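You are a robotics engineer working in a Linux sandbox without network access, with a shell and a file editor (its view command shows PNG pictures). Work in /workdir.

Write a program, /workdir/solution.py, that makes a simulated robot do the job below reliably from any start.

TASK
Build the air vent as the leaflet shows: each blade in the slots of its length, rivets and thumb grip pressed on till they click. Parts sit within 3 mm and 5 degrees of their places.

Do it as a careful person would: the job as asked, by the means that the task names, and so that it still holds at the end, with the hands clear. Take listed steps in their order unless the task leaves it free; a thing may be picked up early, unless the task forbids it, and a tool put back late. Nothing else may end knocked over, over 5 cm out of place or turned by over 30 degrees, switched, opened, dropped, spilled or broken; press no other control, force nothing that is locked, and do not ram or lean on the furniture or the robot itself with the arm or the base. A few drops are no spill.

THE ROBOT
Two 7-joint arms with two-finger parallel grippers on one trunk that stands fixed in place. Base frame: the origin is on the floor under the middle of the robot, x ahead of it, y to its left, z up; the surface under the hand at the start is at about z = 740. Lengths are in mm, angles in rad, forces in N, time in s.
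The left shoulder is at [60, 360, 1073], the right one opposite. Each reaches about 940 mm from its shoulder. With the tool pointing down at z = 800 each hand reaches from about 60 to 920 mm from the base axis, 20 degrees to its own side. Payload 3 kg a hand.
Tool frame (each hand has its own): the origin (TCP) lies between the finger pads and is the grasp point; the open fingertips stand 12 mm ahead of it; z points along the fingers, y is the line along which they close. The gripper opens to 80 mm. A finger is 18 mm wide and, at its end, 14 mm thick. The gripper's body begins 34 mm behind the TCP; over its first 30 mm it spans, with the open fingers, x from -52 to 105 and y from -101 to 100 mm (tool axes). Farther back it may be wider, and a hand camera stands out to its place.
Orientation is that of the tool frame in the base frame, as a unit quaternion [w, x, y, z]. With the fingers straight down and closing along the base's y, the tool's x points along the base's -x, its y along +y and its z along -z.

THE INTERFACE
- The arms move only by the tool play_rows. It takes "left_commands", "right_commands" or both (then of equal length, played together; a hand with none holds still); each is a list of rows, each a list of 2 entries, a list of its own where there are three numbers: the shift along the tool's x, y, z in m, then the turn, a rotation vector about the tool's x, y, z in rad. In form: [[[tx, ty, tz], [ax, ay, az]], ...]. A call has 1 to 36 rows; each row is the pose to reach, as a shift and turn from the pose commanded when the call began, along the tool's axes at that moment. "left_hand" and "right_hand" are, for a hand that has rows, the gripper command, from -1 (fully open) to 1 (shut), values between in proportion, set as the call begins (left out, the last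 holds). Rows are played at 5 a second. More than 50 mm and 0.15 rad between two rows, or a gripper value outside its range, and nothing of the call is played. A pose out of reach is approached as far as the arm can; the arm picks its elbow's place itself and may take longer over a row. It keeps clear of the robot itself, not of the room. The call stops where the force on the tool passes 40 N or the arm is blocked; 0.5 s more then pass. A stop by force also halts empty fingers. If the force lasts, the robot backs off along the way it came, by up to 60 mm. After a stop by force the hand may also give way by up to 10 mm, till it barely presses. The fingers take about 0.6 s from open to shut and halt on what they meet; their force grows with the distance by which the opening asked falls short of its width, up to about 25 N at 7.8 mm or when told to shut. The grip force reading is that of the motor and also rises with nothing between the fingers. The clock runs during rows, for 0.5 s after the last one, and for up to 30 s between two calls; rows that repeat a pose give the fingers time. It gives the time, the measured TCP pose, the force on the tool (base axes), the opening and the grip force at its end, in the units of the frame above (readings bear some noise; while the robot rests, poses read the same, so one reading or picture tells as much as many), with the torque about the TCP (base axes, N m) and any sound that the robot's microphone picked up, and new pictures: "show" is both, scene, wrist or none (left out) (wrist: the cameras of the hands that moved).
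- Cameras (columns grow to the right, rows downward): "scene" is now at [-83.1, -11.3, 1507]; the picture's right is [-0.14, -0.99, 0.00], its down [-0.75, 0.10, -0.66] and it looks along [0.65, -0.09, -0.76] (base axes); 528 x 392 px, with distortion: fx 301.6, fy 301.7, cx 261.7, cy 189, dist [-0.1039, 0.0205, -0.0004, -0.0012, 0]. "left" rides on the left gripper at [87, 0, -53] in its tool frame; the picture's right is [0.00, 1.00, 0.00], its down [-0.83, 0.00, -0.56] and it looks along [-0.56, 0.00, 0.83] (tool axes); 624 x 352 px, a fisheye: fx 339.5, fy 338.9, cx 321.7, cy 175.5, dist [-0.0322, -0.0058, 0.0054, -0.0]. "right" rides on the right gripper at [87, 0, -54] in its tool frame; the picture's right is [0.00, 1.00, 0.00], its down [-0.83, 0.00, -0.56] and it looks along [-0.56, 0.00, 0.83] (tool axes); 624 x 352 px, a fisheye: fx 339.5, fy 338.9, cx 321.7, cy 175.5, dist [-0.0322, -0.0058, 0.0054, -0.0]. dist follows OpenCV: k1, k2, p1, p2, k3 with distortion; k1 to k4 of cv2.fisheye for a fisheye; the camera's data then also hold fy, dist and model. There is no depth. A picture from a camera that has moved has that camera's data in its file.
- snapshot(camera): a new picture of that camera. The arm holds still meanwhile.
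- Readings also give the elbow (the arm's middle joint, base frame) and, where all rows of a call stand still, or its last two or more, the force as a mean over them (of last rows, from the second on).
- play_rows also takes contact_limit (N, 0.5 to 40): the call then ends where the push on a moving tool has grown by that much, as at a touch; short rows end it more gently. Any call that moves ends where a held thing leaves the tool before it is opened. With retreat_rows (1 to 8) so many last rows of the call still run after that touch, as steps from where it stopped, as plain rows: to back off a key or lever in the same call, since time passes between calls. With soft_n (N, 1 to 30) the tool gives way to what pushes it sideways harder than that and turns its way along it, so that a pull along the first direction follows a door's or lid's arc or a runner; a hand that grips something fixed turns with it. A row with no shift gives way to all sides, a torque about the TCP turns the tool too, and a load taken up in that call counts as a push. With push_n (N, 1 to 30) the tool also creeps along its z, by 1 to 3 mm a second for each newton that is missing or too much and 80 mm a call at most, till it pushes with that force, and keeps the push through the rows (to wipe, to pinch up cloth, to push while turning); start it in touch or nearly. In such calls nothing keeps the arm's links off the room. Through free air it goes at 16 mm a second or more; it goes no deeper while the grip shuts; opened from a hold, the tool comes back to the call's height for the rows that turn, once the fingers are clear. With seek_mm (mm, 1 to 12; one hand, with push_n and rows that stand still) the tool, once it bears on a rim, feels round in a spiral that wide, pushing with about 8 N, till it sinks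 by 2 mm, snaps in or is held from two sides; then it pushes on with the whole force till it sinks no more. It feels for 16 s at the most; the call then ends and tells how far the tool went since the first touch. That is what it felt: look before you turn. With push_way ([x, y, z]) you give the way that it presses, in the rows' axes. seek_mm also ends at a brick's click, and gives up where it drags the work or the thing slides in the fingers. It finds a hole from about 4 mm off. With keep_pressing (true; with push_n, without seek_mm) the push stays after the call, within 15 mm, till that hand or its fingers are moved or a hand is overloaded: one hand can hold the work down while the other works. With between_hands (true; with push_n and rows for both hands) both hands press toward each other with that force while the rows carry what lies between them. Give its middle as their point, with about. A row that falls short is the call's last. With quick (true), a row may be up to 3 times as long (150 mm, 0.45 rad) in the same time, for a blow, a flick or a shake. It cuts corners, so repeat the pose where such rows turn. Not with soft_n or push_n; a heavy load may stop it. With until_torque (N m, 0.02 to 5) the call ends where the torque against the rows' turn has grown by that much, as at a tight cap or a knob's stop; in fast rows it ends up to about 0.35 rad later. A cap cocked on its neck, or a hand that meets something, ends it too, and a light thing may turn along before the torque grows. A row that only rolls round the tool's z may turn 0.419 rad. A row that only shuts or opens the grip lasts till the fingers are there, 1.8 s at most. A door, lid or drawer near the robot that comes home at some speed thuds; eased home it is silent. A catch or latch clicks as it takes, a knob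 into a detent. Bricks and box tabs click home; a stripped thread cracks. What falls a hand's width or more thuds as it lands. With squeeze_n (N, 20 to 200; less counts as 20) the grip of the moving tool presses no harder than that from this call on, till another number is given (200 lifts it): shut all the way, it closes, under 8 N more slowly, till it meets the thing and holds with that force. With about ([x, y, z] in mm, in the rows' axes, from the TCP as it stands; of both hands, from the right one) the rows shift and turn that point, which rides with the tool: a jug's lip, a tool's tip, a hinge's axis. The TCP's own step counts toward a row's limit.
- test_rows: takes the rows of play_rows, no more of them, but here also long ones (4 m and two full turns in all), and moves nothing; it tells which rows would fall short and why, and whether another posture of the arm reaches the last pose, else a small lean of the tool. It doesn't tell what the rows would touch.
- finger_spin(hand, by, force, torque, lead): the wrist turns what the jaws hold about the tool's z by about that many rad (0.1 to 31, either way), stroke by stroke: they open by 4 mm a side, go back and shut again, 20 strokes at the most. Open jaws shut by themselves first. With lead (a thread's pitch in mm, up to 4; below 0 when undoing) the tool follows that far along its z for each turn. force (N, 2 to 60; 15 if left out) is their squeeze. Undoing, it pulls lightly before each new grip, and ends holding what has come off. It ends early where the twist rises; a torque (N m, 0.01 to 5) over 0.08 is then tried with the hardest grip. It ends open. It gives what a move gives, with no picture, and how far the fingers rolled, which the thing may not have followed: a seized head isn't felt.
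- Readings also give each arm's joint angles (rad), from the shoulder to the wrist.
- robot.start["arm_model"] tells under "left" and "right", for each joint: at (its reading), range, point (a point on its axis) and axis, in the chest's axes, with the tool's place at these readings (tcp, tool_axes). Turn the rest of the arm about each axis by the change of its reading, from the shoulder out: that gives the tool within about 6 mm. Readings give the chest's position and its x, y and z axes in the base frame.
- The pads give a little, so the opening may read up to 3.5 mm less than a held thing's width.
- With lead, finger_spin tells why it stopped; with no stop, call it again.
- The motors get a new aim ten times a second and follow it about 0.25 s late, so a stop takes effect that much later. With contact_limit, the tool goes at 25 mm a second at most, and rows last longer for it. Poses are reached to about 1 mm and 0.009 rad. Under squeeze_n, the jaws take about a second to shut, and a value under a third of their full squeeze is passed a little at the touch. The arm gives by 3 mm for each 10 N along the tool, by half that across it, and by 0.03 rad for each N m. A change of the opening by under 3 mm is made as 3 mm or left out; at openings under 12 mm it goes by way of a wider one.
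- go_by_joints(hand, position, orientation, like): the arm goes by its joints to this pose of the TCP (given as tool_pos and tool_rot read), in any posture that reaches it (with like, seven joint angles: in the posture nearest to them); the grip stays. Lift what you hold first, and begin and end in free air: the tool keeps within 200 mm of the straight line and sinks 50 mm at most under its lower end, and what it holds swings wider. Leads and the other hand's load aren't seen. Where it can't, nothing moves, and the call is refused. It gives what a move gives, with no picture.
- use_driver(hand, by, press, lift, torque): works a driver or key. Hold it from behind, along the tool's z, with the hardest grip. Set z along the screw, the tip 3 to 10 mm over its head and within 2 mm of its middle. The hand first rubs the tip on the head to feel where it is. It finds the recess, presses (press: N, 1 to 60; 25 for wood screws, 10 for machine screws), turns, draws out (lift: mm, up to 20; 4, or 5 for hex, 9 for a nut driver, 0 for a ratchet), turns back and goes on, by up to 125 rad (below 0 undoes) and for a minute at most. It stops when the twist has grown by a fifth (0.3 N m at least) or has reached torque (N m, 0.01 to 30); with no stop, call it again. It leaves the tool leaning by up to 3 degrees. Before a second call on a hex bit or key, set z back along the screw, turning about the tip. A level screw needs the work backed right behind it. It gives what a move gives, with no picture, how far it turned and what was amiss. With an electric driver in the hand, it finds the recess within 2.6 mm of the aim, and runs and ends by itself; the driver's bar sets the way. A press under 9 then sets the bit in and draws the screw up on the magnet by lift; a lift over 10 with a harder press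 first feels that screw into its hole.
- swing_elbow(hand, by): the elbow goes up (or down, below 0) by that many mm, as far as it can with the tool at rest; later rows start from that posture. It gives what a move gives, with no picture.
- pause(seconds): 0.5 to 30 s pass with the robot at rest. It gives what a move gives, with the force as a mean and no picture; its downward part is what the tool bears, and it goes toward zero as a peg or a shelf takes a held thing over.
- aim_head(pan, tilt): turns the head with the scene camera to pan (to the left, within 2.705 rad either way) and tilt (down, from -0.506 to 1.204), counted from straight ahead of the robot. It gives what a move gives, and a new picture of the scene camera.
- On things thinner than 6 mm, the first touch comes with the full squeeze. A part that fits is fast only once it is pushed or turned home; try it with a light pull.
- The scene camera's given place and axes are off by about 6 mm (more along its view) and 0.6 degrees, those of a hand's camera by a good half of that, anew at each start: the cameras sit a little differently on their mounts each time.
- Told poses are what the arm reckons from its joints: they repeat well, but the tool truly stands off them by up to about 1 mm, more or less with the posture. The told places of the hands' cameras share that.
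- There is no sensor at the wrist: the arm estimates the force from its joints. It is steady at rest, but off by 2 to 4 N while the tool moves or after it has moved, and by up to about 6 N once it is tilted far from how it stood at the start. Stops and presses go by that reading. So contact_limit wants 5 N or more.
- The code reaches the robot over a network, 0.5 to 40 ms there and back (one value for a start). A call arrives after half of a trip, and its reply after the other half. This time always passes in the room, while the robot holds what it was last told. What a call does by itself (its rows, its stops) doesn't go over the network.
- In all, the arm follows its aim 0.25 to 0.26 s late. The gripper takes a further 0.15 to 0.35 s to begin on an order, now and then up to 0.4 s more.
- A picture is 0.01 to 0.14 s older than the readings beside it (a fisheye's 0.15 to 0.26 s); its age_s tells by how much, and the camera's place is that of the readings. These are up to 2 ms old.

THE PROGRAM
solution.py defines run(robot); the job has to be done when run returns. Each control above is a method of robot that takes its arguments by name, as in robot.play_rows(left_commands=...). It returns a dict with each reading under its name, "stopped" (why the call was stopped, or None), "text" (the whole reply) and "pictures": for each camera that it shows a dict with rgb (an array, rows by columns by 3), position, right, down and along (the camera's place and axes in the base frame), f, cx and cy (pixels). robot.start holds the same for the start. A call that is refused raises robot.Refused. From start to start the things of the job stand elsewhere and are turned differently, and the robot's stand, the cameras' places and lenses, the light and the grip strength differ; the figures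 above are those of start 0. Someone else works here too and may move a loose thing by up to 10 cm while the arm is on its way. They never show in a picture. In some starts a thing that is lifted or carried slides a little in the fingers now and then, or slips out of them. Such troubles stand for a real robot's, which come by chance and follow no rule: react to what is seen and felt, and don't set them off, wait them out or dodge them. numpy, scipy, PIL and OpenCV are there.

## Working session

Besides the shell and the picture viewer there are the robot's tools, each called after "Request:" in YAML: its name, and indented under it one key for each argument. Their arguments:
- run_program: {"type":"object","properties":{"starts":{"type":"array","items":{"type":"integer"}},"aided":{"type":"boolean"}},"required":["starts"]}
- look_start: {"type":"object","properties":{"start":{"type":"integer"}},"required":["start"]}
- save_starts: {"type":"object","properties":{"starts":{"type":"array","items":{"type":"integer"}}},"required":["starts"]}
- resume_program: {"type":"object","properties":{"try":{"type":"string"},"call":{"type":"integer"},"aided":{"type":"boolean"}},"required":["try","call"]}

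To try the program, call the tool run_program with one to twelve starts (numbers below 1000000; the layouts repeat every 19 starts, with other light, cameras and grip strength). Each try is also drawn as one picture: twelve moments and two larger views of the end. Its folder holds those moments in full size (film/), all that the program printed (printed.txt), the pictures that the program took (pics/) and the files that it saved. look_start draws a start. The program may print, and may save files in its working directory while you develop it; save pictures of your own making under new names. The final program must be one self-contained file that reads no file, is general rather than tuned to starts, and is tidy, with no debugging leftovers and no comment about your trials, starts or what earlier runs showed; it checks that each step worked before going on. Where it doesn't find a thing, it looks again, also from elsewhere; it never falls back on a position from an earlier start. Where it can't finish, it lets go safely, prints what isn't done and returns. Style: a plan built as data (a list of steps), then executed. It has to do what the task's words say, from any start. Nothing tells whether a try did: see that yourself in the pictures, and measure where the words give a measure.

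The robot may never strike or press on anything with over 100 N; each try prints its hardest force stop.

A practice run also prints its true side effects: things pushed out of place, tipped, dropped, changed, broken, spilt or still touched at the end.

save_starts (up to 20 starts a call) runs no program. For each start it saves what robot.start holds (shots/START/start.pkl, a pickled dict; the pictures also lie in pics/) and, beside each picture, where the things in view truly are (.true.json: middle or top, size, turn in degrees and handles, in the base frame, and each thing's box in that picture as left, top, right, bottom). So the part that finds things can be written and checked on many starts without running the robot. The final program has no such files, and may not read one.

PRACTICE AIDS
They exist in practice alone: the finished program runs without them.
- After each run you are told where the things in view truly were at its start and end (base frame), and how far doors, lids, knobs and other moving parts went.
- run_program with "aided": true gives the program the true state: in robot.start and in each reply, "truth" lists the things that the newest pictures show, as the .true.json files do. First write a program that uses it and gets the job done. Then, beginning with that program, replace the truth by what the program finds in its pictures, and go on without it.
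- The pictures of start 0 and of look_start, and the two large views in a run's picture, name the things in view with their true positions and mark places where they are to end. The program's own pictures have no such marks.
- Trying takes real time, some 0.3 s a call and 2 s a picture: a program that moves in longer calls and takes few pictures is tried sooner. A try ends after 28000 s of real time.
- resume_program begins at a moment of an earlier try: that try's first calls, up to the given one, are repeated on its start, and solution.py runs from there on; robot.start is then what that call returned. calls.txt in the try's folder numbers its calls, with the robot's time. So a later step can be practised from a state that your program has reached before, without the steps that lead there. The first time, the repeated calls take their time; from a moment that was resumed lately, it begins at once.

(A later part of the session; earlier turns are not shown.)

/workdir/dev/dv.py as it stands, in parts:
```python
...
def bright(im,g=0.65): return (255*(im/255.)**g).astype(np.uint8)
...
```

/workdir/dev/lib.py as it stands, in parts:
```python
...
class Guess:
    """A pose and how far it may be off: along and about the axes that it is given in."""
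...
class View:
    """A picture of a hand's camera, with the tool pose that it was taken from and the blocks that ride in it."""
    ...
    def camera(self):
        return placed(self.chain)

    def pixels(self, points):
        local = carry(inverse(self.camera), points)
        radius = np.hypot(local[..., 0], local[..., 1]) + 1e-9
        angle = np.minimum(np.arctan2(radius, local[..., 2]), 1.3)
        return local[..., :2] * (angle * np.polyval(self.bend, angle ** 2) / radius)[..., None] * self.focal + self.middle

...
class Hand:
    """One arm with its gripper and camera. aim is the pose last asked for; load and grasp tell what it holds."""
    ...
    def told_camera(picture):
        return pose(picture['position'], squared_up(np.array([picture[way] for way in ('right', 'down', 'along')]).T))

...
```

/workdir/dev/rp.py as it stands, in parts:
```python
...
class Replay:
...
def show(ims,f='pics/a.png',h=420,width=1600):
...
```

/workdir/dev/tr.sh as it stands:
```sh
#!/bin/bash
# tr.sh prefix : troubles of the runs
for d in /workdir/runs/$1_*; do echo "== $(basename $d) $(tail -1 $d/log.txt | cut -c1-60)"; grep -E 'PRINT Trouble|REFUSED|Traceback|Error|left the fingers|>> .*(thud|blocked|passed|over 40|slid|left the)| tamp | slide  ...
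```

Request:
run_program:
  starts: [115,120,121,122,123,124,126,127,128,130,131,132]

```text
start 115: the program ran to its end; ended at 1370 s after 752 calls; force stops 0; side effects: none; picture: runs/024_start115/film.png
truly, at the start (base frame, mm): vent frame middle [494.0, 15.0, 750.0], turned -1.0 degrees; black vent blade middle [570.0, 246.0, 758.0], turned -102.0 degrees; black vent blade middle [494.0, 263.0, 758.0], turned -102.0 degrees; black vent blade middle [621.0, 235.0, 758.0], turned -102.0 degrees; silver vent blade middle [545.0, 252.0, 760.0], turned -102.0 degrees; black vent blade middle [469.0, 268.0, 758.0], turned -102.0 degrees; black vent blade middle [596.0, 240.0, 758.0], turned -102.0 degrees; black vent blade middle [519.0, 257.0, 758.0], turned -102.0 degrees; keeper rail middle [572.0, -134.0, 744.0], turned -113.0 degrees; keeper rail middle [537.0, -249.0, 744.0], turned -104.0 degrees; push rivet middle [468.0, -376.0, 746.0], turned -122.0 degrees; push rivet middle [699.0, 17.0, 746.0], turned -139.0 degrees; push rivet middle [689.0, -147.0, 746.0], turned 100.0 degrees; push rivet middle [431.0, -164.0, 746.0], turned -22.0 degrees; red thumb grip middle [680.0, -216.0, 746.0], turned -60.0 degrees; rivet stand middle [620.0, -320.0, 750.0], turned -90.0 degrees
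truly, at the end (base frame, mm): vent frame middle [500.0, 23.0, 750.0], turned 0.0 degrees; black vent blade middle [501.0, -37.0, 752.0], turned -180.0 degrees; black vent blade middle [501.0, -17.0, 752.0], turned -180.0 degrees; black vent blade middle [500.0, 3.0, 752.0], turned -180.0 degrees; silver vent blade middle [501.0, 24.0, 754.0], turned -180.0 degrees; black vent blade middle [500.0, 43.0, 752.0], turned -180.0 degrees; black vent blade middle [500.0, 63.0, 752.0], turned -180.0 degrees; black vent blade middle [500.0, 83.0, 752.0], turned -180.0 degrees; keeper rail middle [420.0, 23.0, 759.0], turned -169.0 degrees; keeper rail middle [581.0, 23.0, 759.0], turned -11.0 degrees; push rivet middle [567.0, -51.0, 761.0], turned -79.0 degrees; push rivet middle [434.0, -51.0, 761.0], turned -115.0 degrees; push rivet middle [596.0, 98.0, 761.0], turned 42.0 degrees; push rivet middle [404.0, 97.0, 761.0], turned -101.0 degrees; red thumb grip middle [501.0, 24.0, 763.0], turned 0.0 degrees

start 120: the program ran to its end; ended at 1416 s after 769 calls; force stops 0; side effects: none; picture: runs/024_start120/film.png
truly, at the start (base frame, mm): vent frame middle [529.0, -41.0, 750.0], turned 2.0 degrees; black vent blade middle [624.0, 202.0, 758.0], turned -106.0 degrees; black vent blade middle [549.0, 223.0, 758.0], turned -106.0 degrees; black vent blade middle [674.0, 188.0, 758.0], turned -106.0 degrees; silver vent blade middle [599.0, 209.0, 760.0], turned -106.0 degrees; black vent blade middle [523.0, 230.0, 758.0], turned -106.0 degrees; black vent blade middle [649.0, 195.0, 758.0], turned -106.0 degrees; black vent blade middle [574.0, 216.0, 758.0], turned -106.0 degrees; keeper rail middle [502.0, -254.0, 744.0], turned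 -82.0 degrees; keeper rail middle [798.0, -328.0, 744.0], turned 8.0 degrees; push rivet middle [445.0, -414.0, 746.0], turned -54.0 degrees; push rivet middle [400.0, -181.0, 746.0], turned -154.0 degrees; push rivet middle [686.0, -140.0, 746.0], turned 63.0 degrees; push rivet middle [671.0, -214.0, 746.0], turned -170.0 degrees; red thumb grip middle [331.0, -255.0, 746.0], turned 168.0 degrees; rivet stand middle [620.0, -370.0, 750.0], turned -90.0 degrees
truly, at the end (base frame, mm): vent frame middle [529.0, -31.0, 750.0], turned 3.0 degrees; black vent blade middle [532.0, -91.0, 752.0], turned -177.0 degrees; black vent blade middle [531.0, -71.0, 752.0], turned -177.0 degrees; black vent blade middle [530.0, -51.0, 752.0], turned 3.0 degrees; silver vent blade middle [529.0, -31.0, 754.0], turned -177.0 degrees; black vent blade middle [528.0, -11.0, 752.0], turned -177.0 degrees; black vent blade middle [527.0, 9.0, 752.0], turned 3.0 degrees; black vent blade middle [526.0, 29.0, 752.0], turned -177.0 degrees; keeper rail middle [448.0, -35.0, 759.0], turned 14.0 degrees; keeper rail middle [609.0, -27.0, 759.0], turned -8.0 degrees; push rivet middle [599.0, -102.0, 761.0], turned -102.0 degrees; push rivet middle [429.0, 38.0, 761.0], turned 104.0 degrees; push rivet middle [620.0, 48.0, 761.0], turned -112.0 degrees; push rivet middle [466.0, -109.0, 761.0], turned -28.0 degrees; red thumb grip middle [529.0, -31.0, 763.0], turned -177.0 degrees

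start 121: the program ran to its end; ended at 1296 s after 737 calls; force stops 0; side effects: none; picture: runs/024_start121/film.png
truly, at the start (base frame, mm): vent frame middle [461.0, -16.0, 750.0], turned 169.0 degrees; black vent blade middle [611.0, 217.0, 758.0], turned -117.0 degrees; black vent blade middle [541.0, 252.0, 758.0], turned -117.0 degrees; black vent blade middle [657.0, 194.0, 758.0], turned -117.0 degrees; silver vent blade middle [587.0, 229.0, 760.0], turned -117.0 degrees; black vent blade middle [518.0, 264.0, 758.0], turned -117.0 degrees; black vent blade middle [634.0, 205.0, 758.0], turned -117.0 degrees; black vent blade middle [564.0, 240.0, 758.0], turned -117.0 degrees; keeper rail middle [379.0, -172.0, 744.0], turned -88.0 degrees; keeper rail middle [328.0, -338.0, 744.0], turned 46.0 degrees; push rivet middle [636.0, -109.0, 746.0], turned 124.0 degrees; push rivet middle [504.0, -189.0, 746.0], turned -8.0 degrees; push rivet middle [515.0, -242.0, 746.0], turned -65.0 degrees; push rivet middle [769.0, -337.0, 746.0], turned 11.0 degrees; red thumb grip middle [610.0, -476.0, 746.0], turned -127.0 degrees; rivet stand middle [620.0, -370.0, 750.0], turned -90.0 degrees
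truly, at the end (base frame, mm): vent frame middle [457.0, -31.0, 750.0], turned 169.0 degrees; black vent blade middle [468.0, 28.0, 752.0], turned -11.0 degrees; black vent blade middle [465.0, 8.0, 752.0], turned -11.0 degrees; black vent blade middle [461.0, -11.0, 752.0], turned -11.0 degrees; silver vent blade middle [457.0, -31.0, 754.0], turned 169.0 degrees; black vent blade middle [453.0, -51.0, 752.0], turned 169.0 degrees; black vent blade middle [449.0, -70.0, 752.0], turned 169.0 degrees; black vent blade middle [446.0, -90.0, 752.0], turned 169.0 degrees; keeper rail middle [536.0, -47.0, 759.0], turned 0.0 degrees; keeper rail middle [378.0, -16.0, 759.0], turned -22.0 degrees; push rivet middle [537.0, -122.0, 761.0], turned 84.0 degrees; push rivet middle [406.0, 54.0, 761.0], turned -91.0 degrees; push rivet middle [536.0, 29.0, 761.0], turned -81.0 degrees; push rivet middle [349.0, -85.0, 761.0], turned -112.0 degrees; red thumb grip middle [457.0, -31.0, 763.0], turned 169.0 degrees

start 122: the program ran to its end; ended at 1353 s after 741 calls; force stops 0; side effects: none; picture: runs/024_start122/film.png
truly, at the start (base frame, mm): vent frame middle [605.0, -52.0, 750.0], turned -96.0 degrees; black vent blade middle [669.0, 228.0, 758.0], turned -91.0 degrees; black vent blade middle [591.0, 229.0, 758.0], turned -91.0 degrees; black vent blade middle [721.0, 228.0, 758.0], turned -91.0 degrees; silver vent blade middle [643.0, 229.0, 760.0], turned -91.0 degrees; black vent blade middle [565.0, 230.0, 758.0], turned -91.0 degrees; black vent blade middle [695.0, 228.0, 758.0], turned -91.0 degrees; black vent blade middle [617.0, 229.0, 758.0], turned -91.0 degrees; keeper rail middle [435.0, -100.0, 744.0], turned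 145.0 degrees; keeper rail middle [360.0, -257.0, 744.0], turned -61.0 degrees; push rivet middle [629.0, -261.0, 746.0], turned 163.0 degrees; push rivet middle [671.0, -439.0, 746.0], turned -165.0 degrees; push rivet middle [698.0, -398.0, 746.0], turned 27.0 degrees; push rivet middle [764.0, -361.0, 746.0], turned -145.0 degrees; red thumb grip middle [529.0, -378.0, 746.0], turned 75.0 degrees; blade rack middle [643.0, 229.0, 748.0], turned -91.0 degrees
truly, at the end (base frame, mm): vent frame middle [615.0, -53.0, 750.0], turned -96.0 degrees; black vent blade middle [555.0, -46.0, 752.0], turned 84.0 degrees; black vent blade middle [575.0, -48.0, 752.0], turned -96.0 degrees; black vent blade middle [595.0, -51.0, 752.0], turned -96.0 degrees; silver vent blade middle [615.0, -53.0, 754.0], turned -96.0 degrees; black vent blade middle [634.0, -55.0, 752.0], turned -96.0 degrees; black vent blade middle [654.0, -57.0, 752.0], turned -96.0 degrees; black vent blade middle [674.0, -59.0, 752.0], turned -96.0 degrees; keeper rail middle [624.0, 28.0, 759.0], turned 95.0 degrees; keeper rail middle [606.0, -133.0, 759.0], turned 72.0 degrees; push rivet middle [699.0, 34.0, 761.0], turned -20.0 degrees; push rivet middle [534.0, -110.0, 761.0], turned -91.0 degrees; push rivet middle [678.0, -156.0, 761.0], turned -60.0 degrees; push rivet middle [549.0, 21.0, 761.0], turned -79.0 degrees; red thumb grip middle [615.0, -53.0, 763.0], turned 83.0 degrees

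start 123: the program ran to its end; ended at 1614 s after 853 calls; force stops 0; side effects: none; picture: runs/024_start123/film.png
truly, at the start (base frame, mm): vent frame middle [570.0, -4.0, 750.0], turned 152.0 degrees; black vent blade middle [623.0, 241.0, 758.0], turned -110.0 degrees; black vent blade middle [550.0, 268.0, 758.0], turned -110.0 degrees; black vent blade middle [672.0, 223.0, 758.0], turned -110.0 degrees; silver vent blade middle [599.0, 250.0, 760.0], turned -110.0 degrees; black vent blade middle [526.0, 277.0, 758.0], turned -110.0 degrees; black vent blade middle [648.0, 232.0, 758.0], turned -110.0 degrees; black vent blade middle [574.0, 259.0, 758.0], turned -110.0 degrees; keeper rail middle [717.0, -202.0, 744.0], turned -64.0 degrees; keeper rail middle [439.0, -221.0, 744.0], turned 44.0 degrees; push rivet middle [697.0, -278.0, 746.0], turned 47.0 degrees; push rivet middle [688.0, -399.0, 746.0], turned 19.0 degrees; push rivet middle [851.0, -242.0, 746.0], turned 103.0 degrees; push rivet middle [743.0, -55.0, 746.0], turned 50.0 degrees; red thumb grip middle [917.0, -227.0, 746.0], turned 45.0 degrees; blade rack middle [599.0, 250.0, 748.0], turned -110.0 degrees
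truly, at the end (base frame, mm): vent frame middle [569.0, -7.0, 750.0], turned 151.0 degrees; black vent blade middle [597.0, 46.0, 752.0], turned -29.0 degrees; black vent blade middle [588.0, 29.0, 752.0], turned -29.0 degrees; black vent blade middle [579.0, 11.0, 752.0], turned -29.0 degrees; silver vent blade middle [569.0, -6.0, 754.0], turned -29.0 degrees; black vent blade middle [559.0, -25.0, 752.0], turned -29.0 degrees; black vent blade middle [549.0, -41.0, 752.0], turned 151.0 degrees; black vent blade middle [539.0, -59.0, 752.0], turned -29.0 degrees; keeper rail middle [640.0, -45.0, 759.0], turned -17.0 degrees; keeper rail middle [498.0, 32.0, 759.0], turned -40.0 degrees; push rivet middle [546.0, 90.0, 761.0], turned -78.0 degrees; push rivet middle [449.0, -26.0, 761.0], turned 33.0 degrees; push rivet middle [617.0, -118.0, 761.0], turned -83.0 degrees; red thumb grip middle [569.0, -6.0, 763.0], turned 151.0 degrees

start 124: the program ran to its end; ended at 1320 s after 724 calls; force stops 0; side effects: none; picture: runs/024_start124/film.png
truly, at the start (base frame, mm): vent frame middle [616.0, -72.0, 750.0], turned -96.0 degrees; black vent blade middle [578.0, 203.0, 758.0], turned -60.0 degrees; black vent blade middle [511.0, 164.0, 758.0], turned -60.0 degrees; black vent blade middle [623.0, 229.0, 758.0], turned -60.0 degrees; silver vent blade middle [556.0, 190.0, 760.0], turned -60.0 degrees; black vent blade middle [488.0, 151.0, 758.0], turned -60.0 degrees; black vent blade middle [601.0, 216.0, 758.0], turned -60.0 degrees; black vent blade middle [533.0, 177.0, 758.0], turned -60.0 degrees; keeper rail middle [628.0, -224.0, 744.0], turned -86.0 degrees; keeper rail middle [543.0, -478.0, 744.0], turned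 35.0 degrees; push rivet middle [466.0, -154.0, 746.0], turned -55.0 degrees; push rivet middle [406.0, -164.0, 746.0], turned 84.0 degrees; push rivet middle [764.0, -226.0, 746.0], turned -98.0 degrees; push rivet middle [489.0, -319.0, 746.0], turned -128.0 degrees; red thumb grip middle [625.0, -305.0, 746.0], turned 95.0 degrees; blade rack middle [556.0, 190.0, 748.0], turned -60.0 degrees
truly, at the end (base frame, mm): vent frame middle [629.0, -73.0, 750.0], turned -96.0 degrees; black vent blade middle [569.0, -66.0, 752.0], turned -96.0 degrees; black vent blade middle [589.0, -68.0, 752.0], turned -96.0 degrees; black vent blade middle [609.0, -71.0, 752.0], turned -96.0 degrees; silver vent blade middle [629.0, -73.0, 754.0], turned -96.0 degrees; black vent blade middle [649.0, -74.0, 752.0], turned -96.0 degrees; black vent blade middle [669.0, -77.0, 752.0], turned -96.0 degrees; black vent blade middle [688.0, -79.0, 752.0], turned -96.0 degrees; keeper rail middle [637.0, 7.0, 759.0], turned -85.0 degrees; keeper rail middle [620.0, -153.0, 759.0], turned -107.0 degrees; push rivet middle [713.0, 15.0, 761.0], turned -92.0 degrees; push rivet middle [692.0, -176.0, 761.0], turned 80.0 degrees; push rivet middle [562.0, 1.0, 761.0], turned -49.0 degrees; push rivet middle [548.0, -131.0, 761.0], turned -85.0 degrees; red thumb grip middle [629.0, -73.0, 763.0], turned 84.0 degrees

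start 126: the program ran to its end; ended at 1572 s after 782 calls; force stops 0; side effects: none; picture: runs/024_start126/film.png
truly, at the start (base frame, mm): vent frame middle [563.0, 69.0, 750.0], turned 4.0 degrees; black vent blade middle [653.0, 309.0, 758.0], turned -106.0 degrees; black vent blade middle [578.0, 331.0, 758.0], turned -106.0 degrees; black vent blade middle [703.0, 295.0, 758.0], turned -106.0 degrees; silver vent blade middle [628.0, 317.0, 760.0], turned -106.0 degrees; black vent blade middle [553.0, 338.0, 758.0], turned -106.0 degrees; black vent blade middle [678.0, 302.0, 758.0], turned -106.0 degrees; black vent blade middle [603.0, 324.0, 758.0], turned -106.0 degrees; keeper rail middle [602.0, -98.0, 744.0], turned -77.0 degrees; keeper rail middle [727.0, -11.0, 744.0], turned -177.0 degrees; push rivet middle [519.0, -266.0, 746.0], turned 113.0 degrees; push rivet middle [555.0, -220.0, 746.0], turned 178.0 degrees; push rivet middle [765.0, -143.0, 746.0], turned -94.0 degrees; push rivet middle [781.0, -385.0, 746.0], turned 154.0 degrees; red thumb grip middle [727.0, -169.0, 746.0], turned 135.0 degrees; rivet stand middle [670.0, -270.0, 750.0], turned -90.0 degrees
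truly, at the end (base frame, mm): vent frame middle [562.0, 80.0, 750.0], turned 3.0 degrees; black vent blade middle [565.0, 21.0, 752.0], turned -177.0 degrees; black vent blade middle [564.0, 40.0, 752.0], turned -177.0 degrees; black vent blade middle [563.0, 60.0, 752.0], turned -177.0 degrees; silver vent blade middle [562.0, 80.0, 754.0], turned -177.0 degrees; black vent blade middle [561.0, 100.0, 752.0], turned -177.0 degrees; black vent blade middle [560.0, 120.0, 752.0], turned 3.0 degrees; black vent blade middle [559.0, 140.0, 752.0], turned 3.0 degrees; keeper rail middle [481.0, 76.0, 759.0], turned 14.0 degrees; keeper rail middle [642.0, 85.0, 759.0], turned 171.0 degrees; push rivet middle [654.0, 159.0, 761.0], turned -65.0 degrees; push rivet middle [499.0, 3.0, 761.0], turned -90.0 degrees; push rivet middle [462.0, 149.0, 761.0], turned -28.0 degrees; red thumb grip middle [727.0, -169.0, 746.0], turned 135.0 degrees
Not done: put in the rivet at the narrow end of the second keeper rail; put in the thumb g

start 127: the program ran to its end; ended at 1367 s after 721 calls; force stops 0; side effects: none; picture: runs/024_start127/film.png
truly, at the start (base frame, mm): vent frame middle [551.0, -84.0, 750.0], turned 176.0 degrees; black vent blade middle [467.0, 173.0, 758.0], turned -123.0 degrees; black vent blade middle [402.0, 215.0, 758.0], turned -123.0 degrees; black vent blade middle [511.0, 144.0, 758.0], turned -123.0 degrees; silver vent blade middle [445.0, 187.0, 760.0], turned -123.0 degrees; black vent blade middle [380.0, 229.0, 758.0], turned -123.0 degrees; black vent blade middle [489.0, 158.0, 758.0], turned -123.0 degrees; black vent blade middle [424.0, 201.0, 758.0], turned -123.0 degrees; keeper rail middle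 [660.0, -247.0, 744.0], turned -108.0 degrees; keeper rail middle [406.0, -323.0, 744.0], turned 124.0 degrees; push rivet middle [467.0, -239.0, 746.0], turned -74.0 degrees; push rivet middle [630.0, -489.0, 746.0], turned -86.0 degrees; push rivet middle [723.0, -330.0, 746.0], turned 19.0 degrees; push rivet middle [713.0, -123.0, 746.0], turned 134.0 degrees; red thumb grip middle [565.0, -475.0, 746.0], turned 55.0 degrees; blade rack middle [445.0, 187.0, 748.0], turned -123.0 degrees
truly, at the end (base frame, mm): vent frame middle [550.0, -88.0, 750.0], turned 175.0 degrees; black vent blade middle [556.0, -28.0, 752.0], turned -5.0 degrees; black vent blade middle [554.0, -47.0, 752.0], turned -5.0 degrees; black vent blade middle [552.0, -67.0, 752.0], turned -5.0 degrees; silver vent blade middle [551.0, -88.0, 754.0], turned 175.0 degrees; black vent blade middle [549.0, -107.0, 752.0], turned -5.0 degrees; black vent blade middle [547.0, -127.0, 752.0], turned 175.0 degrees; black vent blade middle [544.0, -147.0, 752.0], turned 175.0 degrees; keeper rail middle [631.0, -95.0, 759.0], turned 6.0 degrees; keeper rail middle [469.0, -81.0, 759.0], turned 164.0 degrees; push rivet middle [639.0, -170.0, 761.0], turned -89.0 degrees; push rivet middle [491.0, -8.0, 761.0], turned -85.0 degrees; push rivet middle [448.0, -153.0, 761.0], turned 104.0 degrees; push rivet middle [623.0, -20.0, 761.0], turned -9.0 degrees; red thumb grip middle [551.0, -88.0, 763.0], turned -5.0 degrees

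start 128: the program ran to its end; ended at 1386 s after 755 calls; force stops 0; side effects: none; picture: runs/024_start128/film.png
truly, at the start (base frame, mm): vent frame middle [638.0, -21.0, 750.0], turned 6.0 degrees; black vent blade middle [722.0, 251.0, 758.0], turned -55.0 degrees; black vent blade middle [658.0, 207.0, 758.0], turned -55.0 degrees; black vent blade middle [765.0, 280.0, 758.0], turned -55.0 degrees; silver vent blade middle [701.0, 236.0, 760.0], turned -55.0 degrees; black vent blade middle [637.0, 192.0, 758.0], turned -55.0 degrees; black vent blade middle [744.0, 266.0, 758.0], turned -55.0 degrees; black vent blade middle [680.0, 221.0, 758.0], turned -55.0 degrees; keeper rail middle [616.0, -163.0, 744.0], turned -94.0 degrees; keeper rail middle [841.0, -389.0, 744.0], turned 77.0 degrees; push rivet middle [622.0, -254.0, 746.0], turned 94.0 degrees; push rivet middle [528.0, -274.0, 746.0], turned -120.0 degrees; push rivet middle [627.0, -382.0, 746.0], turned 46.0 degrees; push rivet middle [694.0, -267.0, 746.0], turned 32.0 degrees; red thumb grip middle [739.0, -172.0, 746.0], turned -83.0 degrees; blade rack middle [701.0, 236.0, 748.0], turned -55.0 degrees
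truly, at the end (base frame, mm): vent frame middle [639.0, -15.0, 750.0], turned 6.0 degrees; black vent blade middle [645.0, -74.0, 752.0], turned -174.0 degrees; black vent blade middle [643.0, -55.0, 752.0], turned -174.0 degrees; black vent blade middle [641.0, -35.0, 752.0], turned -174.0 degrees; silver vent blade middle [639.0, -15.0, 754.0], turned -174.0 degrees; black vent blade middle [637.0, 5.0, 752.0], turned 6.0 degrees; black vent blade middle [634.0, 24.0, 752.0], turned 6.0 degrees; black vent blade middle [633.0, 44.0, 752.0], turned 6.0 degrees; keeper rail middle [589.0, -25.0, 766.0], turned 155.0 degrees; keeper rail middle [719.0, -7.0, 759.0], turned 174.0 degrees; push rivet middle [536.0, 49.0, 761.0], turned -97.0 degrees; push rivet middle [726.0, 68.0, 761.0], turned -87.0 degrees; push rivet middle [712.0, -82.0, 761.0], turned -73.0 degrees; push rivet middle [580.0, -95.0, 761.0], turned -82.0 degrees; red thumb grip middle [639.0, -15.0, 763.0], turned -174.0 degrees

start 130: the program ran to its end; ended at 1539 s after 809 calls; force stops 0; side effects: none; picture: runs/024_start130/film.png
truly, at the start (base frame, mm): vent frame middle [595.0, -29.0, 750.0], turned 77.0 degrees; black vent blade middle [533.0, 255.0, 758.0], turned -61.0 degrees; black vent blade middle [465.0, 217.0, 758.0], turned -61.0 degrees; black vent blade middle [578.0, 280.0, 758.0], turned -61.0 degrees; silver vent blade middle [510.0, 242.0, 760.0], turned -61.0 degrees; black vent blade middle [442.0, 204.0, 758.0], turned -61.0 degrees; black vent blade middle [556.0, 267.0, 758.0], turned -61.0 degrees; black vent blade middle [487.0, 229.0, 758.0], turned -61.0 degrees; keeper rail middle [551.0, -191.0, 744.0], turned -85.0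 degrees; keeper rail middle [522.0, -458.0, 744.0], turned 177.0 degrees; push rivet middle [443.0, 35.0, 746.0], turned -76.0 degrees; push rivet middle [471.0, -285.0, 746.0], turned -174.0 degrees; push rivet middle [864.0, -198.0, 746.0], turned -91.0 degrees; push rivet middle [772.0, -367.0, 746.0], turned -146.0 degrees; red thumb grip middle [350.0, -193.0, 746.0], turned 175.0 degrees; blade rack middle [510.0, 242.0, 748.0], turned -61.0 degrees
truly, at the end (base frame, mm): vent frame middle [591.0, -25.0, 750.0], turned 77.0 degrees; black vent blade middle [649.0, -39.0, 752.0], turned -103.0 degrees; black vent blade middle [630.0, -34.0, 752.0], turned -103.0 degrees; black vent blade middle [611.0, -30.0, 752.0], turned -103.0 degrees; silver vent blade middle [591.0, -25.0, 754.0], turned -103.0 degrees; black vent blade middle [571.0, -21.0, 752.0], turned -104.0 degrees; black vent blade middle [552.0, -16.0, 752.0], turned -103.0 degrees; black vent blade middle [533.0, -11.0, 752.0], turned -103.0 degrees; keeper rail middle [572.0, -104.0, 759.0], turned 88.0 degrees; keeper rail middle [610.0, 53.0, 759.0], turned -114.0 degrees; push rivet middle [497.0, -101.0, 761.0], turned -101.0 degrees; push rivet middle [648.0, -107.0, 761.0], turned -54.0 degrees; push rivet middle [541.0, 85.0, 761.0], turned -28.0 degrees; push rivet middle [678.0, 22.0, 761.0], turned -24.0 degrees; red thumb grip middle [591.0, -25.0, 763.0], turned -103.0 degrees

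start 131: the program ran to its end; ended at 1438 s after 780 calls; force stops 1, the hardest at 40 N; side effects: none; picture: runs/024_start131/film.png
truly, at the start (base frame, mm): vent frame middle [556.0, -95.0, 750.0], turned 90.0 degrees; black vent blade middle [500.0, 171.0, 758.0], turned -83.0 degrees; black vent blade middle [423.0, 162.0, 758.0], turned -83.0 degrees; black vent blade middle [552.0, 176.0, 758.0], turned -83.0 degrees; silver vent blade middle [474.0, 168.0, 760.0], turned -83.0 degrees; black vent blade middle [397.0, 159.0, 758.0], turned -83.0 degrees; black vent blade middle [526.0, 173.0, 758.0], turned -83.0 degrees; black vent blade middle [448.0, 165.0, 758.0], turned -83.0 degrees; keeper rail middle [422.0, -40.0, 744.0], turned 2.0 degrees; keeper rail middle [580.0, -250.0, 744.0], turned -90.0 degrees; push rivet middle [446.0, -263.0, 746.0], turned -160.0 degrees; push rivet middle [701.0, -256.0, 746.0], turned 179.0 degrees; push rivet middle [700.0, -44.0, 746.0], turned 164.0 degrees; push rivet middle [761.0, -328.0, 746.0], turned 132.0 degrees; red thumb grip middle [450.0, -323.0, 746.0], turned 4.0 degrees; blade rack middle [474.0, 168.0, 748.0], turned -83.0 degrees
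truly, at the end (base frame, mm): vent frame middle [556.0, -94.0, 750.0], turned 91.0 degrees; black vent blade middle [616.0, -93.0, 752.0], turned -89.0 degrees; black vent blade middle [596.0, -94.0, 752.0], turned -89.0 degrees; black vent blade middle [576.0, -94.0, 752.0], turned -89.0 degrees; silver vent blade middle [556.0, -94.0, 754.0], turned -89.0 degrees; black vent blade middle [536.0, -94.0, 752.0], turned -90.0 degrees; black vent blade middle [516.0, -94.0, 752.0], turned -89.0 degrees; black vent blade middle [496.0, -94.0, 752.0], turned -89.0 degrees; keeper rail middle [557.0, -175.0, 759.0], turned -78.0 degrees; keeper rail middle [555.0, -13.0, 759.0], turned 79.0 degrees; push rivet middle [631.0, -159.0, 761.0], turned 79.0 degrees; push rivet middle [481.0, 1.0, 761.0], turned -101.0 degrees; push rivet middle [483.0, -190.0, 761.0], turned 78.0 degrees; push rivet middle [629.0, -27.0, 761.0], turned -78.0 degrees; red thumb grip middle [556.0, -94.0, 763.0], turned -89.0 degrees

start 132: the program ran to its end; ended at 1340 s after 735 calls; force stops 0; side effects: none; picture: runs/024_start132/film.png
truly, at the start (base frame, mm): vent frame middle [518.0, 10.0, 750.0], turned 138.0 degrees; black vent blade middle [634.0, 336.0, 758.0], turned -64.0 degrees; black vent blade middle [564.0, 301.0, 758.0], turned -64.0 degrees; black vent blade middle [681.0, 359.0, 758.0], turned -64.0 degrees; silver vent blade middle [611.0, 324.0, 760.0], turned -64.0 degrees; black vent blade middle [541.0, 290.0, 758.0], turned -64.0 degrees; black vent blade middle [658.0, 347.0, 758.0], turned -64.0 degrees; black vent blade middle [588.0, 313.0, 758.0], turned -64.0 degrees; keeper rail middle [794.0, -263.0, 744.0], turned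 -74.0 degrees; keeper rail middle [313.0, -229.0, 744.0], turned 130.0 degrees; push rivet middle [497.0, -212.0, 746.0], turned 83.0 degrees; push rivet middle [704.0, 40.0, 746.0], turned 52.0 degrees; push rivet middle [695.0, -8.0, 746.0], turned -105.0 degrees; push rivet middle [568.0, -343.0, 746.0], turned 180.0 degrees; red thumb grip middle [479.0, -301.0, 746.0], turned -46.0 degrees; blade rack middle [611.0, 324.0, 748.0], turned -64.0 degrees
truly, at the end (base frame, mm): vent frame middle [511.0, 3.0, 750.0], turned 138.0 degrees; black vent blade middle [550.0, 48.0, 752.0], turned -42.0 degrees; black vent blade middle [537.0, 33.0, 752.0], turned -42.0 degrees; black vent blade middle [524.0, 18.0, 752.0], turned -42.0 degrees; silver vent blade middle [511.0, 2.0, 754.0], turned -42.0 degrees; black vent blade middle [497.0, -12.0, 752.0], turned -42.0 degrees; black vent blade middle [484.0, -27.0, 752.0], turned -42.0 degrees; black vent blade middle [471.0, -42.0, 752.0], turned -42.0 degrees; keeper rail middle [450.0, 57.0, 759.0], turned -54.0 degrees; keeper rail middle [571.0, -51.0, 759.0], turned 149.0 degrees; push rivet middle [609.0, 13.0, 761.0], turned 91.0 degrees; push rivet middle [390.0, 12.0, 761.0], turned -149.0 degrees; push rivet middle [532.0, -116.0, 761.0], turned 65.0 degrees; push rivet middle [511.0, 102.0, 761.0], turned -89.0 degrees; red thumb grip middle [511.0, 2.0, 763.0], turned 138.0 degrees
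```

```bash
cd /workdir && dev/tr.sh 024 150
```

```text
== 024_start115 752  END real 1840 cpu 259 sim 1369.6
== 024_start120 769  END real 1854 cpu 245 sim 1416.2
51 slide blade rack@(598.2,209.3,740.0 74.4) (588.6,212.0,740.0 74.4)
253 the black 145 mm blade is not where it was.
304 tamp black 145 mm blade@(529.7,-74.4,753.5 3.3) black 145 mm blade
531 the rivet is not where it was.
== 024_start121 737  END real 1750 cpu 234 sim 1296.0
== 024_start122 741  END real 1847 cpu 249 sim 1353.2
300 the black 137 mm blade has not gone in at both ends.
681 REFUSED go_by_joints it found no way there; nothing moved
   x2
== 024_start123 853  END real 2085 cpu 290 sim 1613.9
118 the black 177 mm blade met something 4 mm above its seat.
721 drag right cost 3.3 w16 (912.1,-232.1,756.8 21.9) tilt 0.80 thumb grip@(917.1,-227.1,746.5 44.8)
836 tamp thumb grip@(568.8,-6.1,765.0 151.0) thumb grip
== 024_start124 724  END real 1794 cpu 251 sim 1320.0
== 024_start126 782  END real 2200 cpu 460 sim 1571.6
351 drag right cost 0.1 w0 (749.7,-9.3,754.4 -176.9) tilt 0.00 keeper rail@(727.3,-10.5,744.5 93.1)
647 >> go_by_joints stopped (left hand): the held thing left the tool; the commanded pose is now the measured one [[2.6, 1.2, -1.3], [0.8, -1.8, -1.1]
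647 the rivet is no longer held.
648 PRINT The rivet has left the fingers.
695 there is no place to look from.
   x7
== 024_start127 721  END real 1886 cpu 244 sim 1367.0
667 REFUSED go_by_joints it found no way there; nothing moved
== 024_start128 755  END real 1836 cpu 248 sim 1386.2
275 REFUSED go_by_joints it found no way there; nothing moved
== 024_start130 809  END real 2055 cpu 288 sim 1538.7
310 the keeper rail is not where it was.
345 the first keeper rail has not gone in at both ends.
379 the first keeper rail is not in its seat.
600 drag right cost 1.9 w5.4 (863.8,-207.8,755.4 -113.7) tilt 0.30 rivet@(864.0,-190.5,746.5 179.2)
== 024_start131 780  END real 1969 cpu 267 sim 1437.8
316 the black 137 mm blade has not gone in at both ends.
510 >> play_rows heard: snap | stopped in row 3 (right hand): the force on the tool passed its limit at 40 N (the readings are from after the [[-0.5, 
== 024_start132 735  END real 1786 cpu 255 sim 1340.4
```

View /workdir/runs/024_start128/film.png

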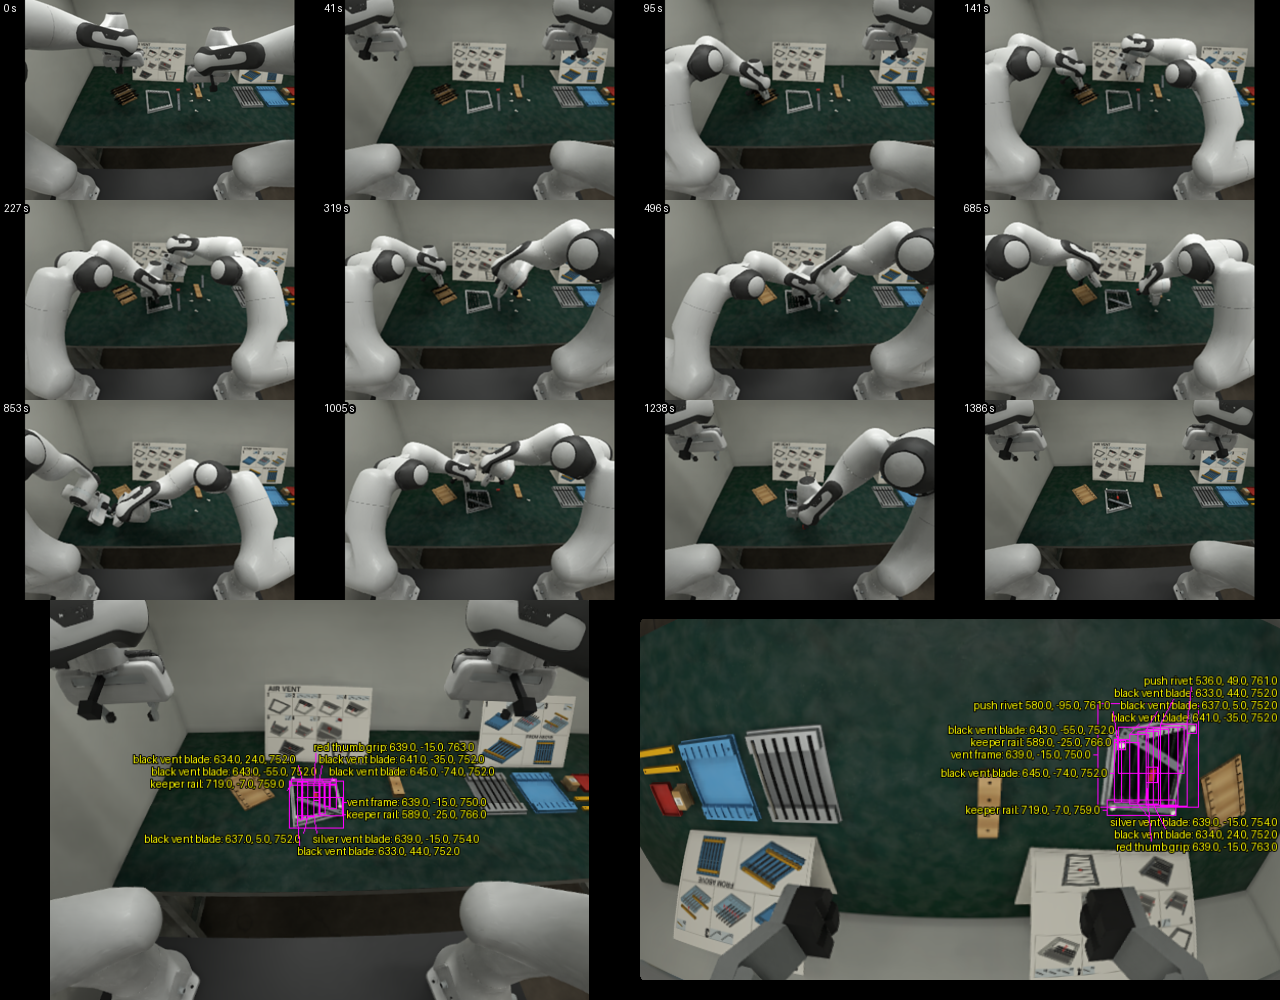

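```bash
cd /workdir && cat dev/lg.sh; grep -n "keeper rail" runs/024_start128/log.txt | head -20 | cut -c1-170; dev/lg.sh 024_start128 305 460 170
```

```text
#!/bin/bash
# lg.sh run from to
awk -v a=${2:-0} -v b=${3:-99999} '$1>=a && $1<=b' /workdir/runs/$1/log.txt | grep -v 'spot True frame' | sed -e 's/stopped in row \([0-9]*\) (\(.\)[a-z]* hand): the force on the tool changed[^[]*/touch \1 \2 /' -e 's/  */ /g' -e 's/black //; s/ mm blade//g' | cut -c1-${4:-170}
6:39  survey frame@(636.9,-21.1,754.0 5.5); leaflet@(847.1,-20.6,747.2 -4.8); blade rack@(698.5,233.5,740.0 123.9); rivet stand@(733.5,-321.5,740.0 0.0); keeper rail@(843
119:300  locate keeper rail@(616.0,-164.0,744.5 173.5)
120:307   spot True keeper rail@(615.9,-163.2,744.5 175.5) 0.67/492 0.67/492 0.34/575
121:307  pick right cost 0.1 w16 (615.9,-163.2,757.1 175.5) tilt 0.00 keeper rail@(615.9,-163.2,744.5 175.5)
122:310   spot True keeper rail@(615.7,-162.9,744.5 175.5) 0.95/205
123:315  insert right cost 0.1 w16 (556.6,-22.4,775.9 -73.2) tilt 0.00 first keeper rail
131:341   settle keeper rail@(556.7,-21.7,761.7 107.0) first keeper rail 
134:341  PRINT Done: put in the first keeper rail.
135:341  locate keeper rail@(843.5,-391.5,744.5 169.2)
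136:347   spot True keeper rail@(841.1,-389.3,744.5 167.0) 0.71/640 0.71/640 0.22/640
138:347  pick right cost 0.2 w16 (841.1,-389.3,757.1 167.0) tilt 0.00 keeper rail@(841.1,-389.3,744.5 167.0)
139:350   spot True keeper rail@(840.8,-388.9,744.5 167.0) 0.98/203
140:355  insert right cost 0.1 w16 (717.8,-6.2,775.9 -95.7) tilt 0.00 second keeper rail
148:383   settle keeper rail@(717.6,-5.8,761.2 84.4) second keeper rail 
151:383  PRINT Done: put in the second keeper rail.
159:416  insert left cost 0.0 w13 (535.0,50.7,778.6 91.9) tilt 0.00 rivet at the wide end of the first keeper rail
170:448   settle rivet@(534.8,48.7,767.7 -88.1) rivet at the wide end of the first keeper rail 
173:448  PRINT Done: put in the rivet at the wide end of the first keeper rail.
182:479  insert left cost 0.1 w13 (578.3,-95.4,778.6 91.9) tilt 0.00 rivet at the narrow end of the first keeper rail
193:511   settle rivet@(579.6,-96.2,767.3 -88.1) rivet at the narrow end of the first keeper rail 
307 spot True keeper rail@(615.9,-163.2,744.5 175.5) 0.67/492 0.67/492 0.34/575
307 pick right cost 0.1 w16 (615.9,-163.2,757.1 175.5) tilt 0.00 keeper rail@(615.9,-163.2,744.5 175.5)
310 spot True keeper rail@(615.7,-162.9,744.5 175.5) 0.95/205
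315 insert right cost 0.1 w16 (556.6,-22.4,775.9 -73.2) tilt 0.00 first keeper rail
321 gauge_seat left (637.4,-14.6,754.1 5.6) slip [ 0.2 -0. -0.2 -0.5 1. 1.8] 0.64/352
327 gauge_seat left (637.2,-14.2,754.1 5.6) slip [ 0.3 -0. -0.1 -0.5 3.9 2. ] 0.63/300 0.63/300
329 lower [-0.3 -0.1 -3. 3.1 -1. -0.6] force [-2.1 -1.3 2.4] width 14.8
333 gauge_seat left (637.3,-14.1,754.3 5.6) slip [ 0.2 -0.1 -0.2 -0.5 0.4 2.1] 0.76/287 0.76/287
341 settle keeper rail@(556.7,-21.7,761.7 107.0) first keeper rail 
341 misfit 0.52 [ 0.3 0. -0.1 14.6 -0.4 2.9] 0.90/409
341 PRINT Done: put in the first keeper rail.
341 locate keeper rail@(843.5,-391.5,744.5 169.2)
347 spot True keeper rail@(841.1,-389.3,744.5 167.0) 0.71/640 0.71/640 0.22/640
347 spot True rivet stand@(726.6,-319.8,740.0 -0.0) 0.74/398
347 pick right cost 0.2 w16 (841.1,-389.3,757.1 167.0) tilt 0.00 keeper rail@(841.1,-389.3,744.5 167.0)
350 spot True keeper rail@(840.8,-388.9,744.5 167.0) 0.98/203
355 insert right cost 0.1 w16 (717.8,-6.2,775.9 -95.7) tilt 0.00 second keeper rail
363 gauge_seat left (636.9,-14.2,753.9 5.5) slip [-0.1 -0.1 0.4 0.4 7.3 1.4] 0.72/310
369 gauge_seat left (637.2,-14.1,754.2 5.6) slip [-0.2 0. 0.5 0.2 3.2 0.9] 0.70/297 0.70/297
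371 lower [-0.4 0.2 -2.4 -1. 1.5 -1.3] force [-1.8 -0.4 2.4] width 14.8
375 gauge_seat left (637.0,-14.2,754.6 5.5) slip [-0.1 0.1 0.4 0.9 3.3 0.6] 0.80/289 0.80/289
383 settle keeper rail@(717.6,-5.8,761.2 84.4) second keeper rail 
383 misfit 1.49 [ 0.2 0.4 -0.8 -28.1 -4.2 -0.6] 0.81/453
383 PRINT Done: put in the second keeper rail.
383 locate rivet@(621.0,-261.5,746.5 0.0)
389 spot True rivet@(622.1,-260.9,746.5 4.2) 0.87/175 0.87/175 0.43/184
389 pick right cost 4.2 w5.4 (621.0,-245.7,754.1 94.2) tilt 0.00 rivet@(622.1,-260.9,746.5 4.2)
392 spot True rivet@(622.5,-261.1,746.5 3.8) 0.93/96
397 hand_over right cost 0.0 w5.4 (460.0,250.0,805.0 -90.0) tilt 0.79 left cost 0.0 w13 (0.0,0.0,9.6 180.0) tilt 0.00
405 gauge_load (460.0,266.7,810.7 -89.9) slip [-0.1 0. -0. 0. -5.6 -0. ] 0.79/48
409 gauge_load (459.4,266.8,810.3 -89.9) slip [ 0. 0. 0.1 -0. -18.2 0.2] 0.88/102
416 insert left cost 0.0 w13 (535.0,50.7,778.6 91.9) tilt 0.00 rivet at the wide end of the first keeper rail
424 gauge_seat right (555.4,-22.6,757.9 107.2) slip [-0.5 -0. -0.1 0.1 13.4 0. ] 0.81/102
430 gauge_seat right (556.1,-23.3,758.0 106.8) slip [-0.4 -0.1 -0.1 0.2 23.9 -0. ] 0.56/99 0.56/99
435 gauge_seat right (556.3,-23.2,758.1 106.8) slip [-0.4 0.1 -0. -0.4 27.4 0. ] 0.60/99 0.60/99
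437 >> play_rows touch 33 l [[-2.4, 1.0, 1.6], [0.4, 0.8, -3.4]]
439 >> play_rows heard: snap [[-9.5, 5.7, 25.0], [0.4, 0.8, -3.3]]
440 press True [534.7 49.4 777.3] [-1.6 0.3 2.1]
440 lower [-0.4 0.3 -0.3 1.7 3.7 -2.3] force [-1.6 0.3 2.1] width 11.7
448 settle rivet@(534.8,48.7,767.7 -88.1) rivet at the wide end of the first keeper rail 
448 misfit 0.93 [-0.1 -0.2 0.9 -2.6 0.2 0. ] 0.76/85
448 PRINT Done: put in the rivet at the wide end of the first keeper rail.
448 locate rivet@(688.5,-271.5,746.5 -60.0)
454 spot True rivet@(687.6,-270.6,746.5 -58.0) 0.94/177 0.93/177 0.45/183
454 spot True rivet stand@(720.0,-320.4,740.0 -0.1) 0.98/434
454 pick right cost 4.2 w5.4 (700.6,-262.5,754.1 32.0) tilt 0.00 rivet@(687.6,-270.6,746.5 -58.0)
457 spot True rivet@(687.3,-270.6,746.5 -57.9) 0.94/96
```

```bash
cd /workdir && dev/lg.sh 024_start128 460 760 150 | grep -v -E 'spot True rivet|gauge_load|locate|hand_over| pick '; cat dev/vw.py
```

```text
479 insert left cost 0.1 w13 (578.3,-95.4,778.6 91.9) tilt 0.00 rivet at the narrow end of the first keeper rail
487 gauge_seat right (555.9,-23.4,758.0 106.9) slip [-0.6 -0. 0.3 0.1 20.7 -0. ] 0.81/104
493 gauge_seat right (557.0,-23.0,758.1 106.9) slip [-0.7 -0. 0.3 -0.1 23.9 0. ] 0.83/102 0.83/102
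498 gauge_seat right (557.2,-23.2,757.9 106.8) slip [-0.5 0. 0.3 0.1 14.1 -0. ] 0.83/101 0.83/101
500 >> play_rows touch 35 l [[-1.9, -0.6, 2.6], [0.3, 0.2, -3.4]]
502 >> play_rows heard: snap [[-10.5, 6.8, 23.2], [0.3, 0.3, -3.3]]
503 press True [579.6 -95.5 777.2] [-2. -1. 1.7]
503 lower [-0.7 0.5 -0.2 -1.5 -1.9 -2.2] force [-2. -1. 1.7] width 11.7
511 settle rivet@(579.6,-96.2,767.3 -88.1) rivet at the narrow end of the first keeper rail 
511 misfit 1.74 [-0.2 -0. 1. -1.8 59.8 -0. ] 0.89/81
511 PRINT Done: put in the rivet at the narrow end of the first keeper rail.
544 insert left cost 0.1 w13 (726.2,68.1,778.6 99.5) tilt 0.00 rivet at the wide end of the second keeper rail
552 gauge_seat right (718.0,-6.9,758.1 84.5) slip [ 0.2 0. -0.2 -0.2 32.6 0. ] 0.83/117
558 gauge_seat right (718.0,-7.4,758.1 84.4) slip [ -0.1 -0.1 0.1 0.5 -12.1 0. ] 0.57/116 0.57/116
563 gauge_seat right (718.6,-6.9,757.8 84.5) slip [-0.1 0.1 0. -0. 32.8 0. ] 0.65/116 0.65/116
568 gauge_seat right (718.1,-6.9,757.9 84.5) slip [ 0.2 -0. -0.1 0.2 32.1 -0. ] 0.66/115 0.66/115
570 >> play_rows touch 35 l [[-0.6, -0.2, 1.6], [-1.9, 0.1, -0.9]]
572 >> play_rows heard: snap [[-9.4, 4.0, 23.6], [-1.9, 0.0, -0.9]]
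573 press True [726.2 67.8 777. ] [-1.3 -0.6 1.7]
573 lower [-0.8 0.6 -0.5 -4.6 -3.5 1.5] force [-1.3 -0.6 1.7] width 11.7
581 settle rivet@(726.2,67.6,767.5 -80.6) rivet at the wide end of the second keeper rail 
581 misfit 0.69 [-0.2 -0.3 0.6 -2.7 -0.1 0.1] 0.76/87
581 PRINT Done: put in the rivet at the wide end of the second keeper rail.
610 insert left cost 0.1 w13 (711.3,-82.5,779.5 99.3) tilt 0.20 rivet at the narrow end of the second keeper rail
618 gauge_seat right (719.3,-6.5,758.3 84.4) slip [-0.1 -0. 0.9 -0.3 49.6 0.1] 0.72/123
624 gauge_seat right (718.7,-6.5,758.2 84.1) slip [-0.1 -0. 1. 0.1 39.2 -0. ] 0.77/121 0.77/121
629 gauge_seat right (718.8,-6.3,758.2 84.1) slip [-0.3 -0. 1.1 -0.1 39.4 0. ] 0.73/123 0.73/123
631 >> play_rows touch 36 l [[-1.0, 0.6, 1.5], [-1.2, 0.9, -0.1]]
633 >> play_rows heard: snap [[-7.1, 3.1, 23.8], [-1.2, 0.8, -0.3]]
634 press True [711.2 -81.6 777.7] [-0.1 -1.3 1.4]
634 lower [-0.8 0.3 1.6 -5.6 -6.3 -0.2] force [-0.1 -1.3 1.4] width 11.7
642 settle rivet@(711.5,-82.6,766.2 -80.8) rivet at the narrow end of the second keeper rail 
642 misfit 0.84 [-0.2 -0.4 0.7 -2.6 -0.3 -0. ] 0.85/60
642 PRINT Done: put in the rivet at the narrow end of the second keeper rail.
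652 spot True thumb grip@(739.1,-172.1,746.5 97.3) 0.73/429 0.73/429 0.62/294 0.30/576 0.92/346 0.62/294 0.30/576
658 spot True thumb grip@(738.5,-172.2,746.5 97.0) 0.95/94
663 put_down right cost 5.4 w26 (410.0,-50.0,756.9 -90.0) tilt 0.00
667 >> play_rows touch 19 r [[-0.4, 0.9, -0.3], [0.3, -0.8, -0.1]]
681 spot True thumb grip@(409.7,-48.8,746.5 179.3) 0.85/343 0.84/343 0.46/294 0.32/568 0.71/428 0.46/294 0.32/568
691 spot True thumb grip@(409.0,-48.8,746.5 179.2) 0.76/186
713 insert right cost 0.1 w13 (638.2,-15.2,777.1 -174.3) tilt 0.00 thumb grip
724 gauge_seat left (638.3,-15.1,752.0 5.6) slip [ 0.5 0. 1.5 -0.1 71. 0.3] 0.71/134
730 gauge_seat left (638.5,-15.0,751.9 5.7) slip [ 0.4 0.1 0.7 0.1 -32.4 -0.4] 0.72/134 0.72/134
735 gauge_seat left (638.5,-15.3,752.0 6.0) slip [ 0.1 0. -0.1 -0.1 2.6 -0.2] 0.85/129 0.85/129
740 gauge_seat left (638.3,-15.2,752.0 5.9) slip [ 0.5 -0. -0.5 0.1 7.7 0.1] 0.80/129 0.80/129
742 >> play_rows touch 24 r [[-0.1, 0.5, -1.0], [0.5, 1.1, -0.6]]
744 >> play_rows heard: snap [[-0.1, 0.4, -1.0], [-7.4, -3.9, 24.0]]
745 press True [639.6 -14.7 776.5] [-1. -0.7 0.9]
745 lower [-1.3 0.6 1.8 -3.2 -7.7 -1.1] force [-1. -0.7 0.9] width 11.8
753 settle thumb grip@(639.7,-14.5,761.2 6.0) thumb grip 
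753 misfit 1.39 [ 0.3 0. 1.3 -11.3 -1.4 -0.1] 0.91/192
753 PRINT Done: put in the thumb grip.
755 END real 1836 cpu 248 sim 1386.2
"""vw.py run call call ... : the snapshots at these calls"""
from rp import *
run=sys.argv[1]; r=Replay(run,0,0); ims=[]
for c in map(int,sys.argv[2:]):
    while r.cs[c-r.off][0]!='snapshot': c+=1
    p=list(r.cs[c-r.off][2]['pictures'].items())[0]; im=bright(p[1]['rgb'])[::-1,::-1].copy()
    cv2.putText(im,f'{c} {p[0]}',(5,20),0,0.6,(255,255,0),2); ims.append(im)
show(ims,h=352,width=1260)
```

```bash
cd /workdir && cat > dev/vc.py <<'E'
"""vc.py run x y z half call call ... : crops of the snapshots round a place"""
from rp import *
run=sys.argv[1]; P=np.array(list(map(float,sys.argv[2:5]))); half=float(sys.argv[5]); r=Replay(run,0,0); ims=[]
for c in map(int,sys.argv[6:]):
    while r.cs[c-r.off][0]!='snapshot': c+=1
    side,p=list(r.cs[c-r.off][2]['pictures'].items())[0]
    v=View(p,Hand.told_camera(p),Guess(np.eye(4)),None); q=v.pixels(P).astype(int); w=int(half*340/np.linalg.norm(v.camera[:3,3]-P))
    im=cv2.copyMakeBorder(bright(p['rgb']),*[700]*4,cv2.BORDER_CONSTANT)[q[1]+700-int(.75*w):q[1]+700+int(.75*w),q[0]+700-w:q[0]+700+w][::-1,::-1]
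    im=cv2.resize(im,(312,234),interpolation=cv2.INTER_CUBIC); cv2.putText(im,f'{c} {side}',(5,20),0,0.6,(255,255,0),2); ims.append(im)
show(ims,h=234,width=1270)
E
cd dev && python3 vc.py 024_start128 580 -20 760 125 338 340 362 366 380 382 421 423 445 447 486 510
```

```text
(no output)
```

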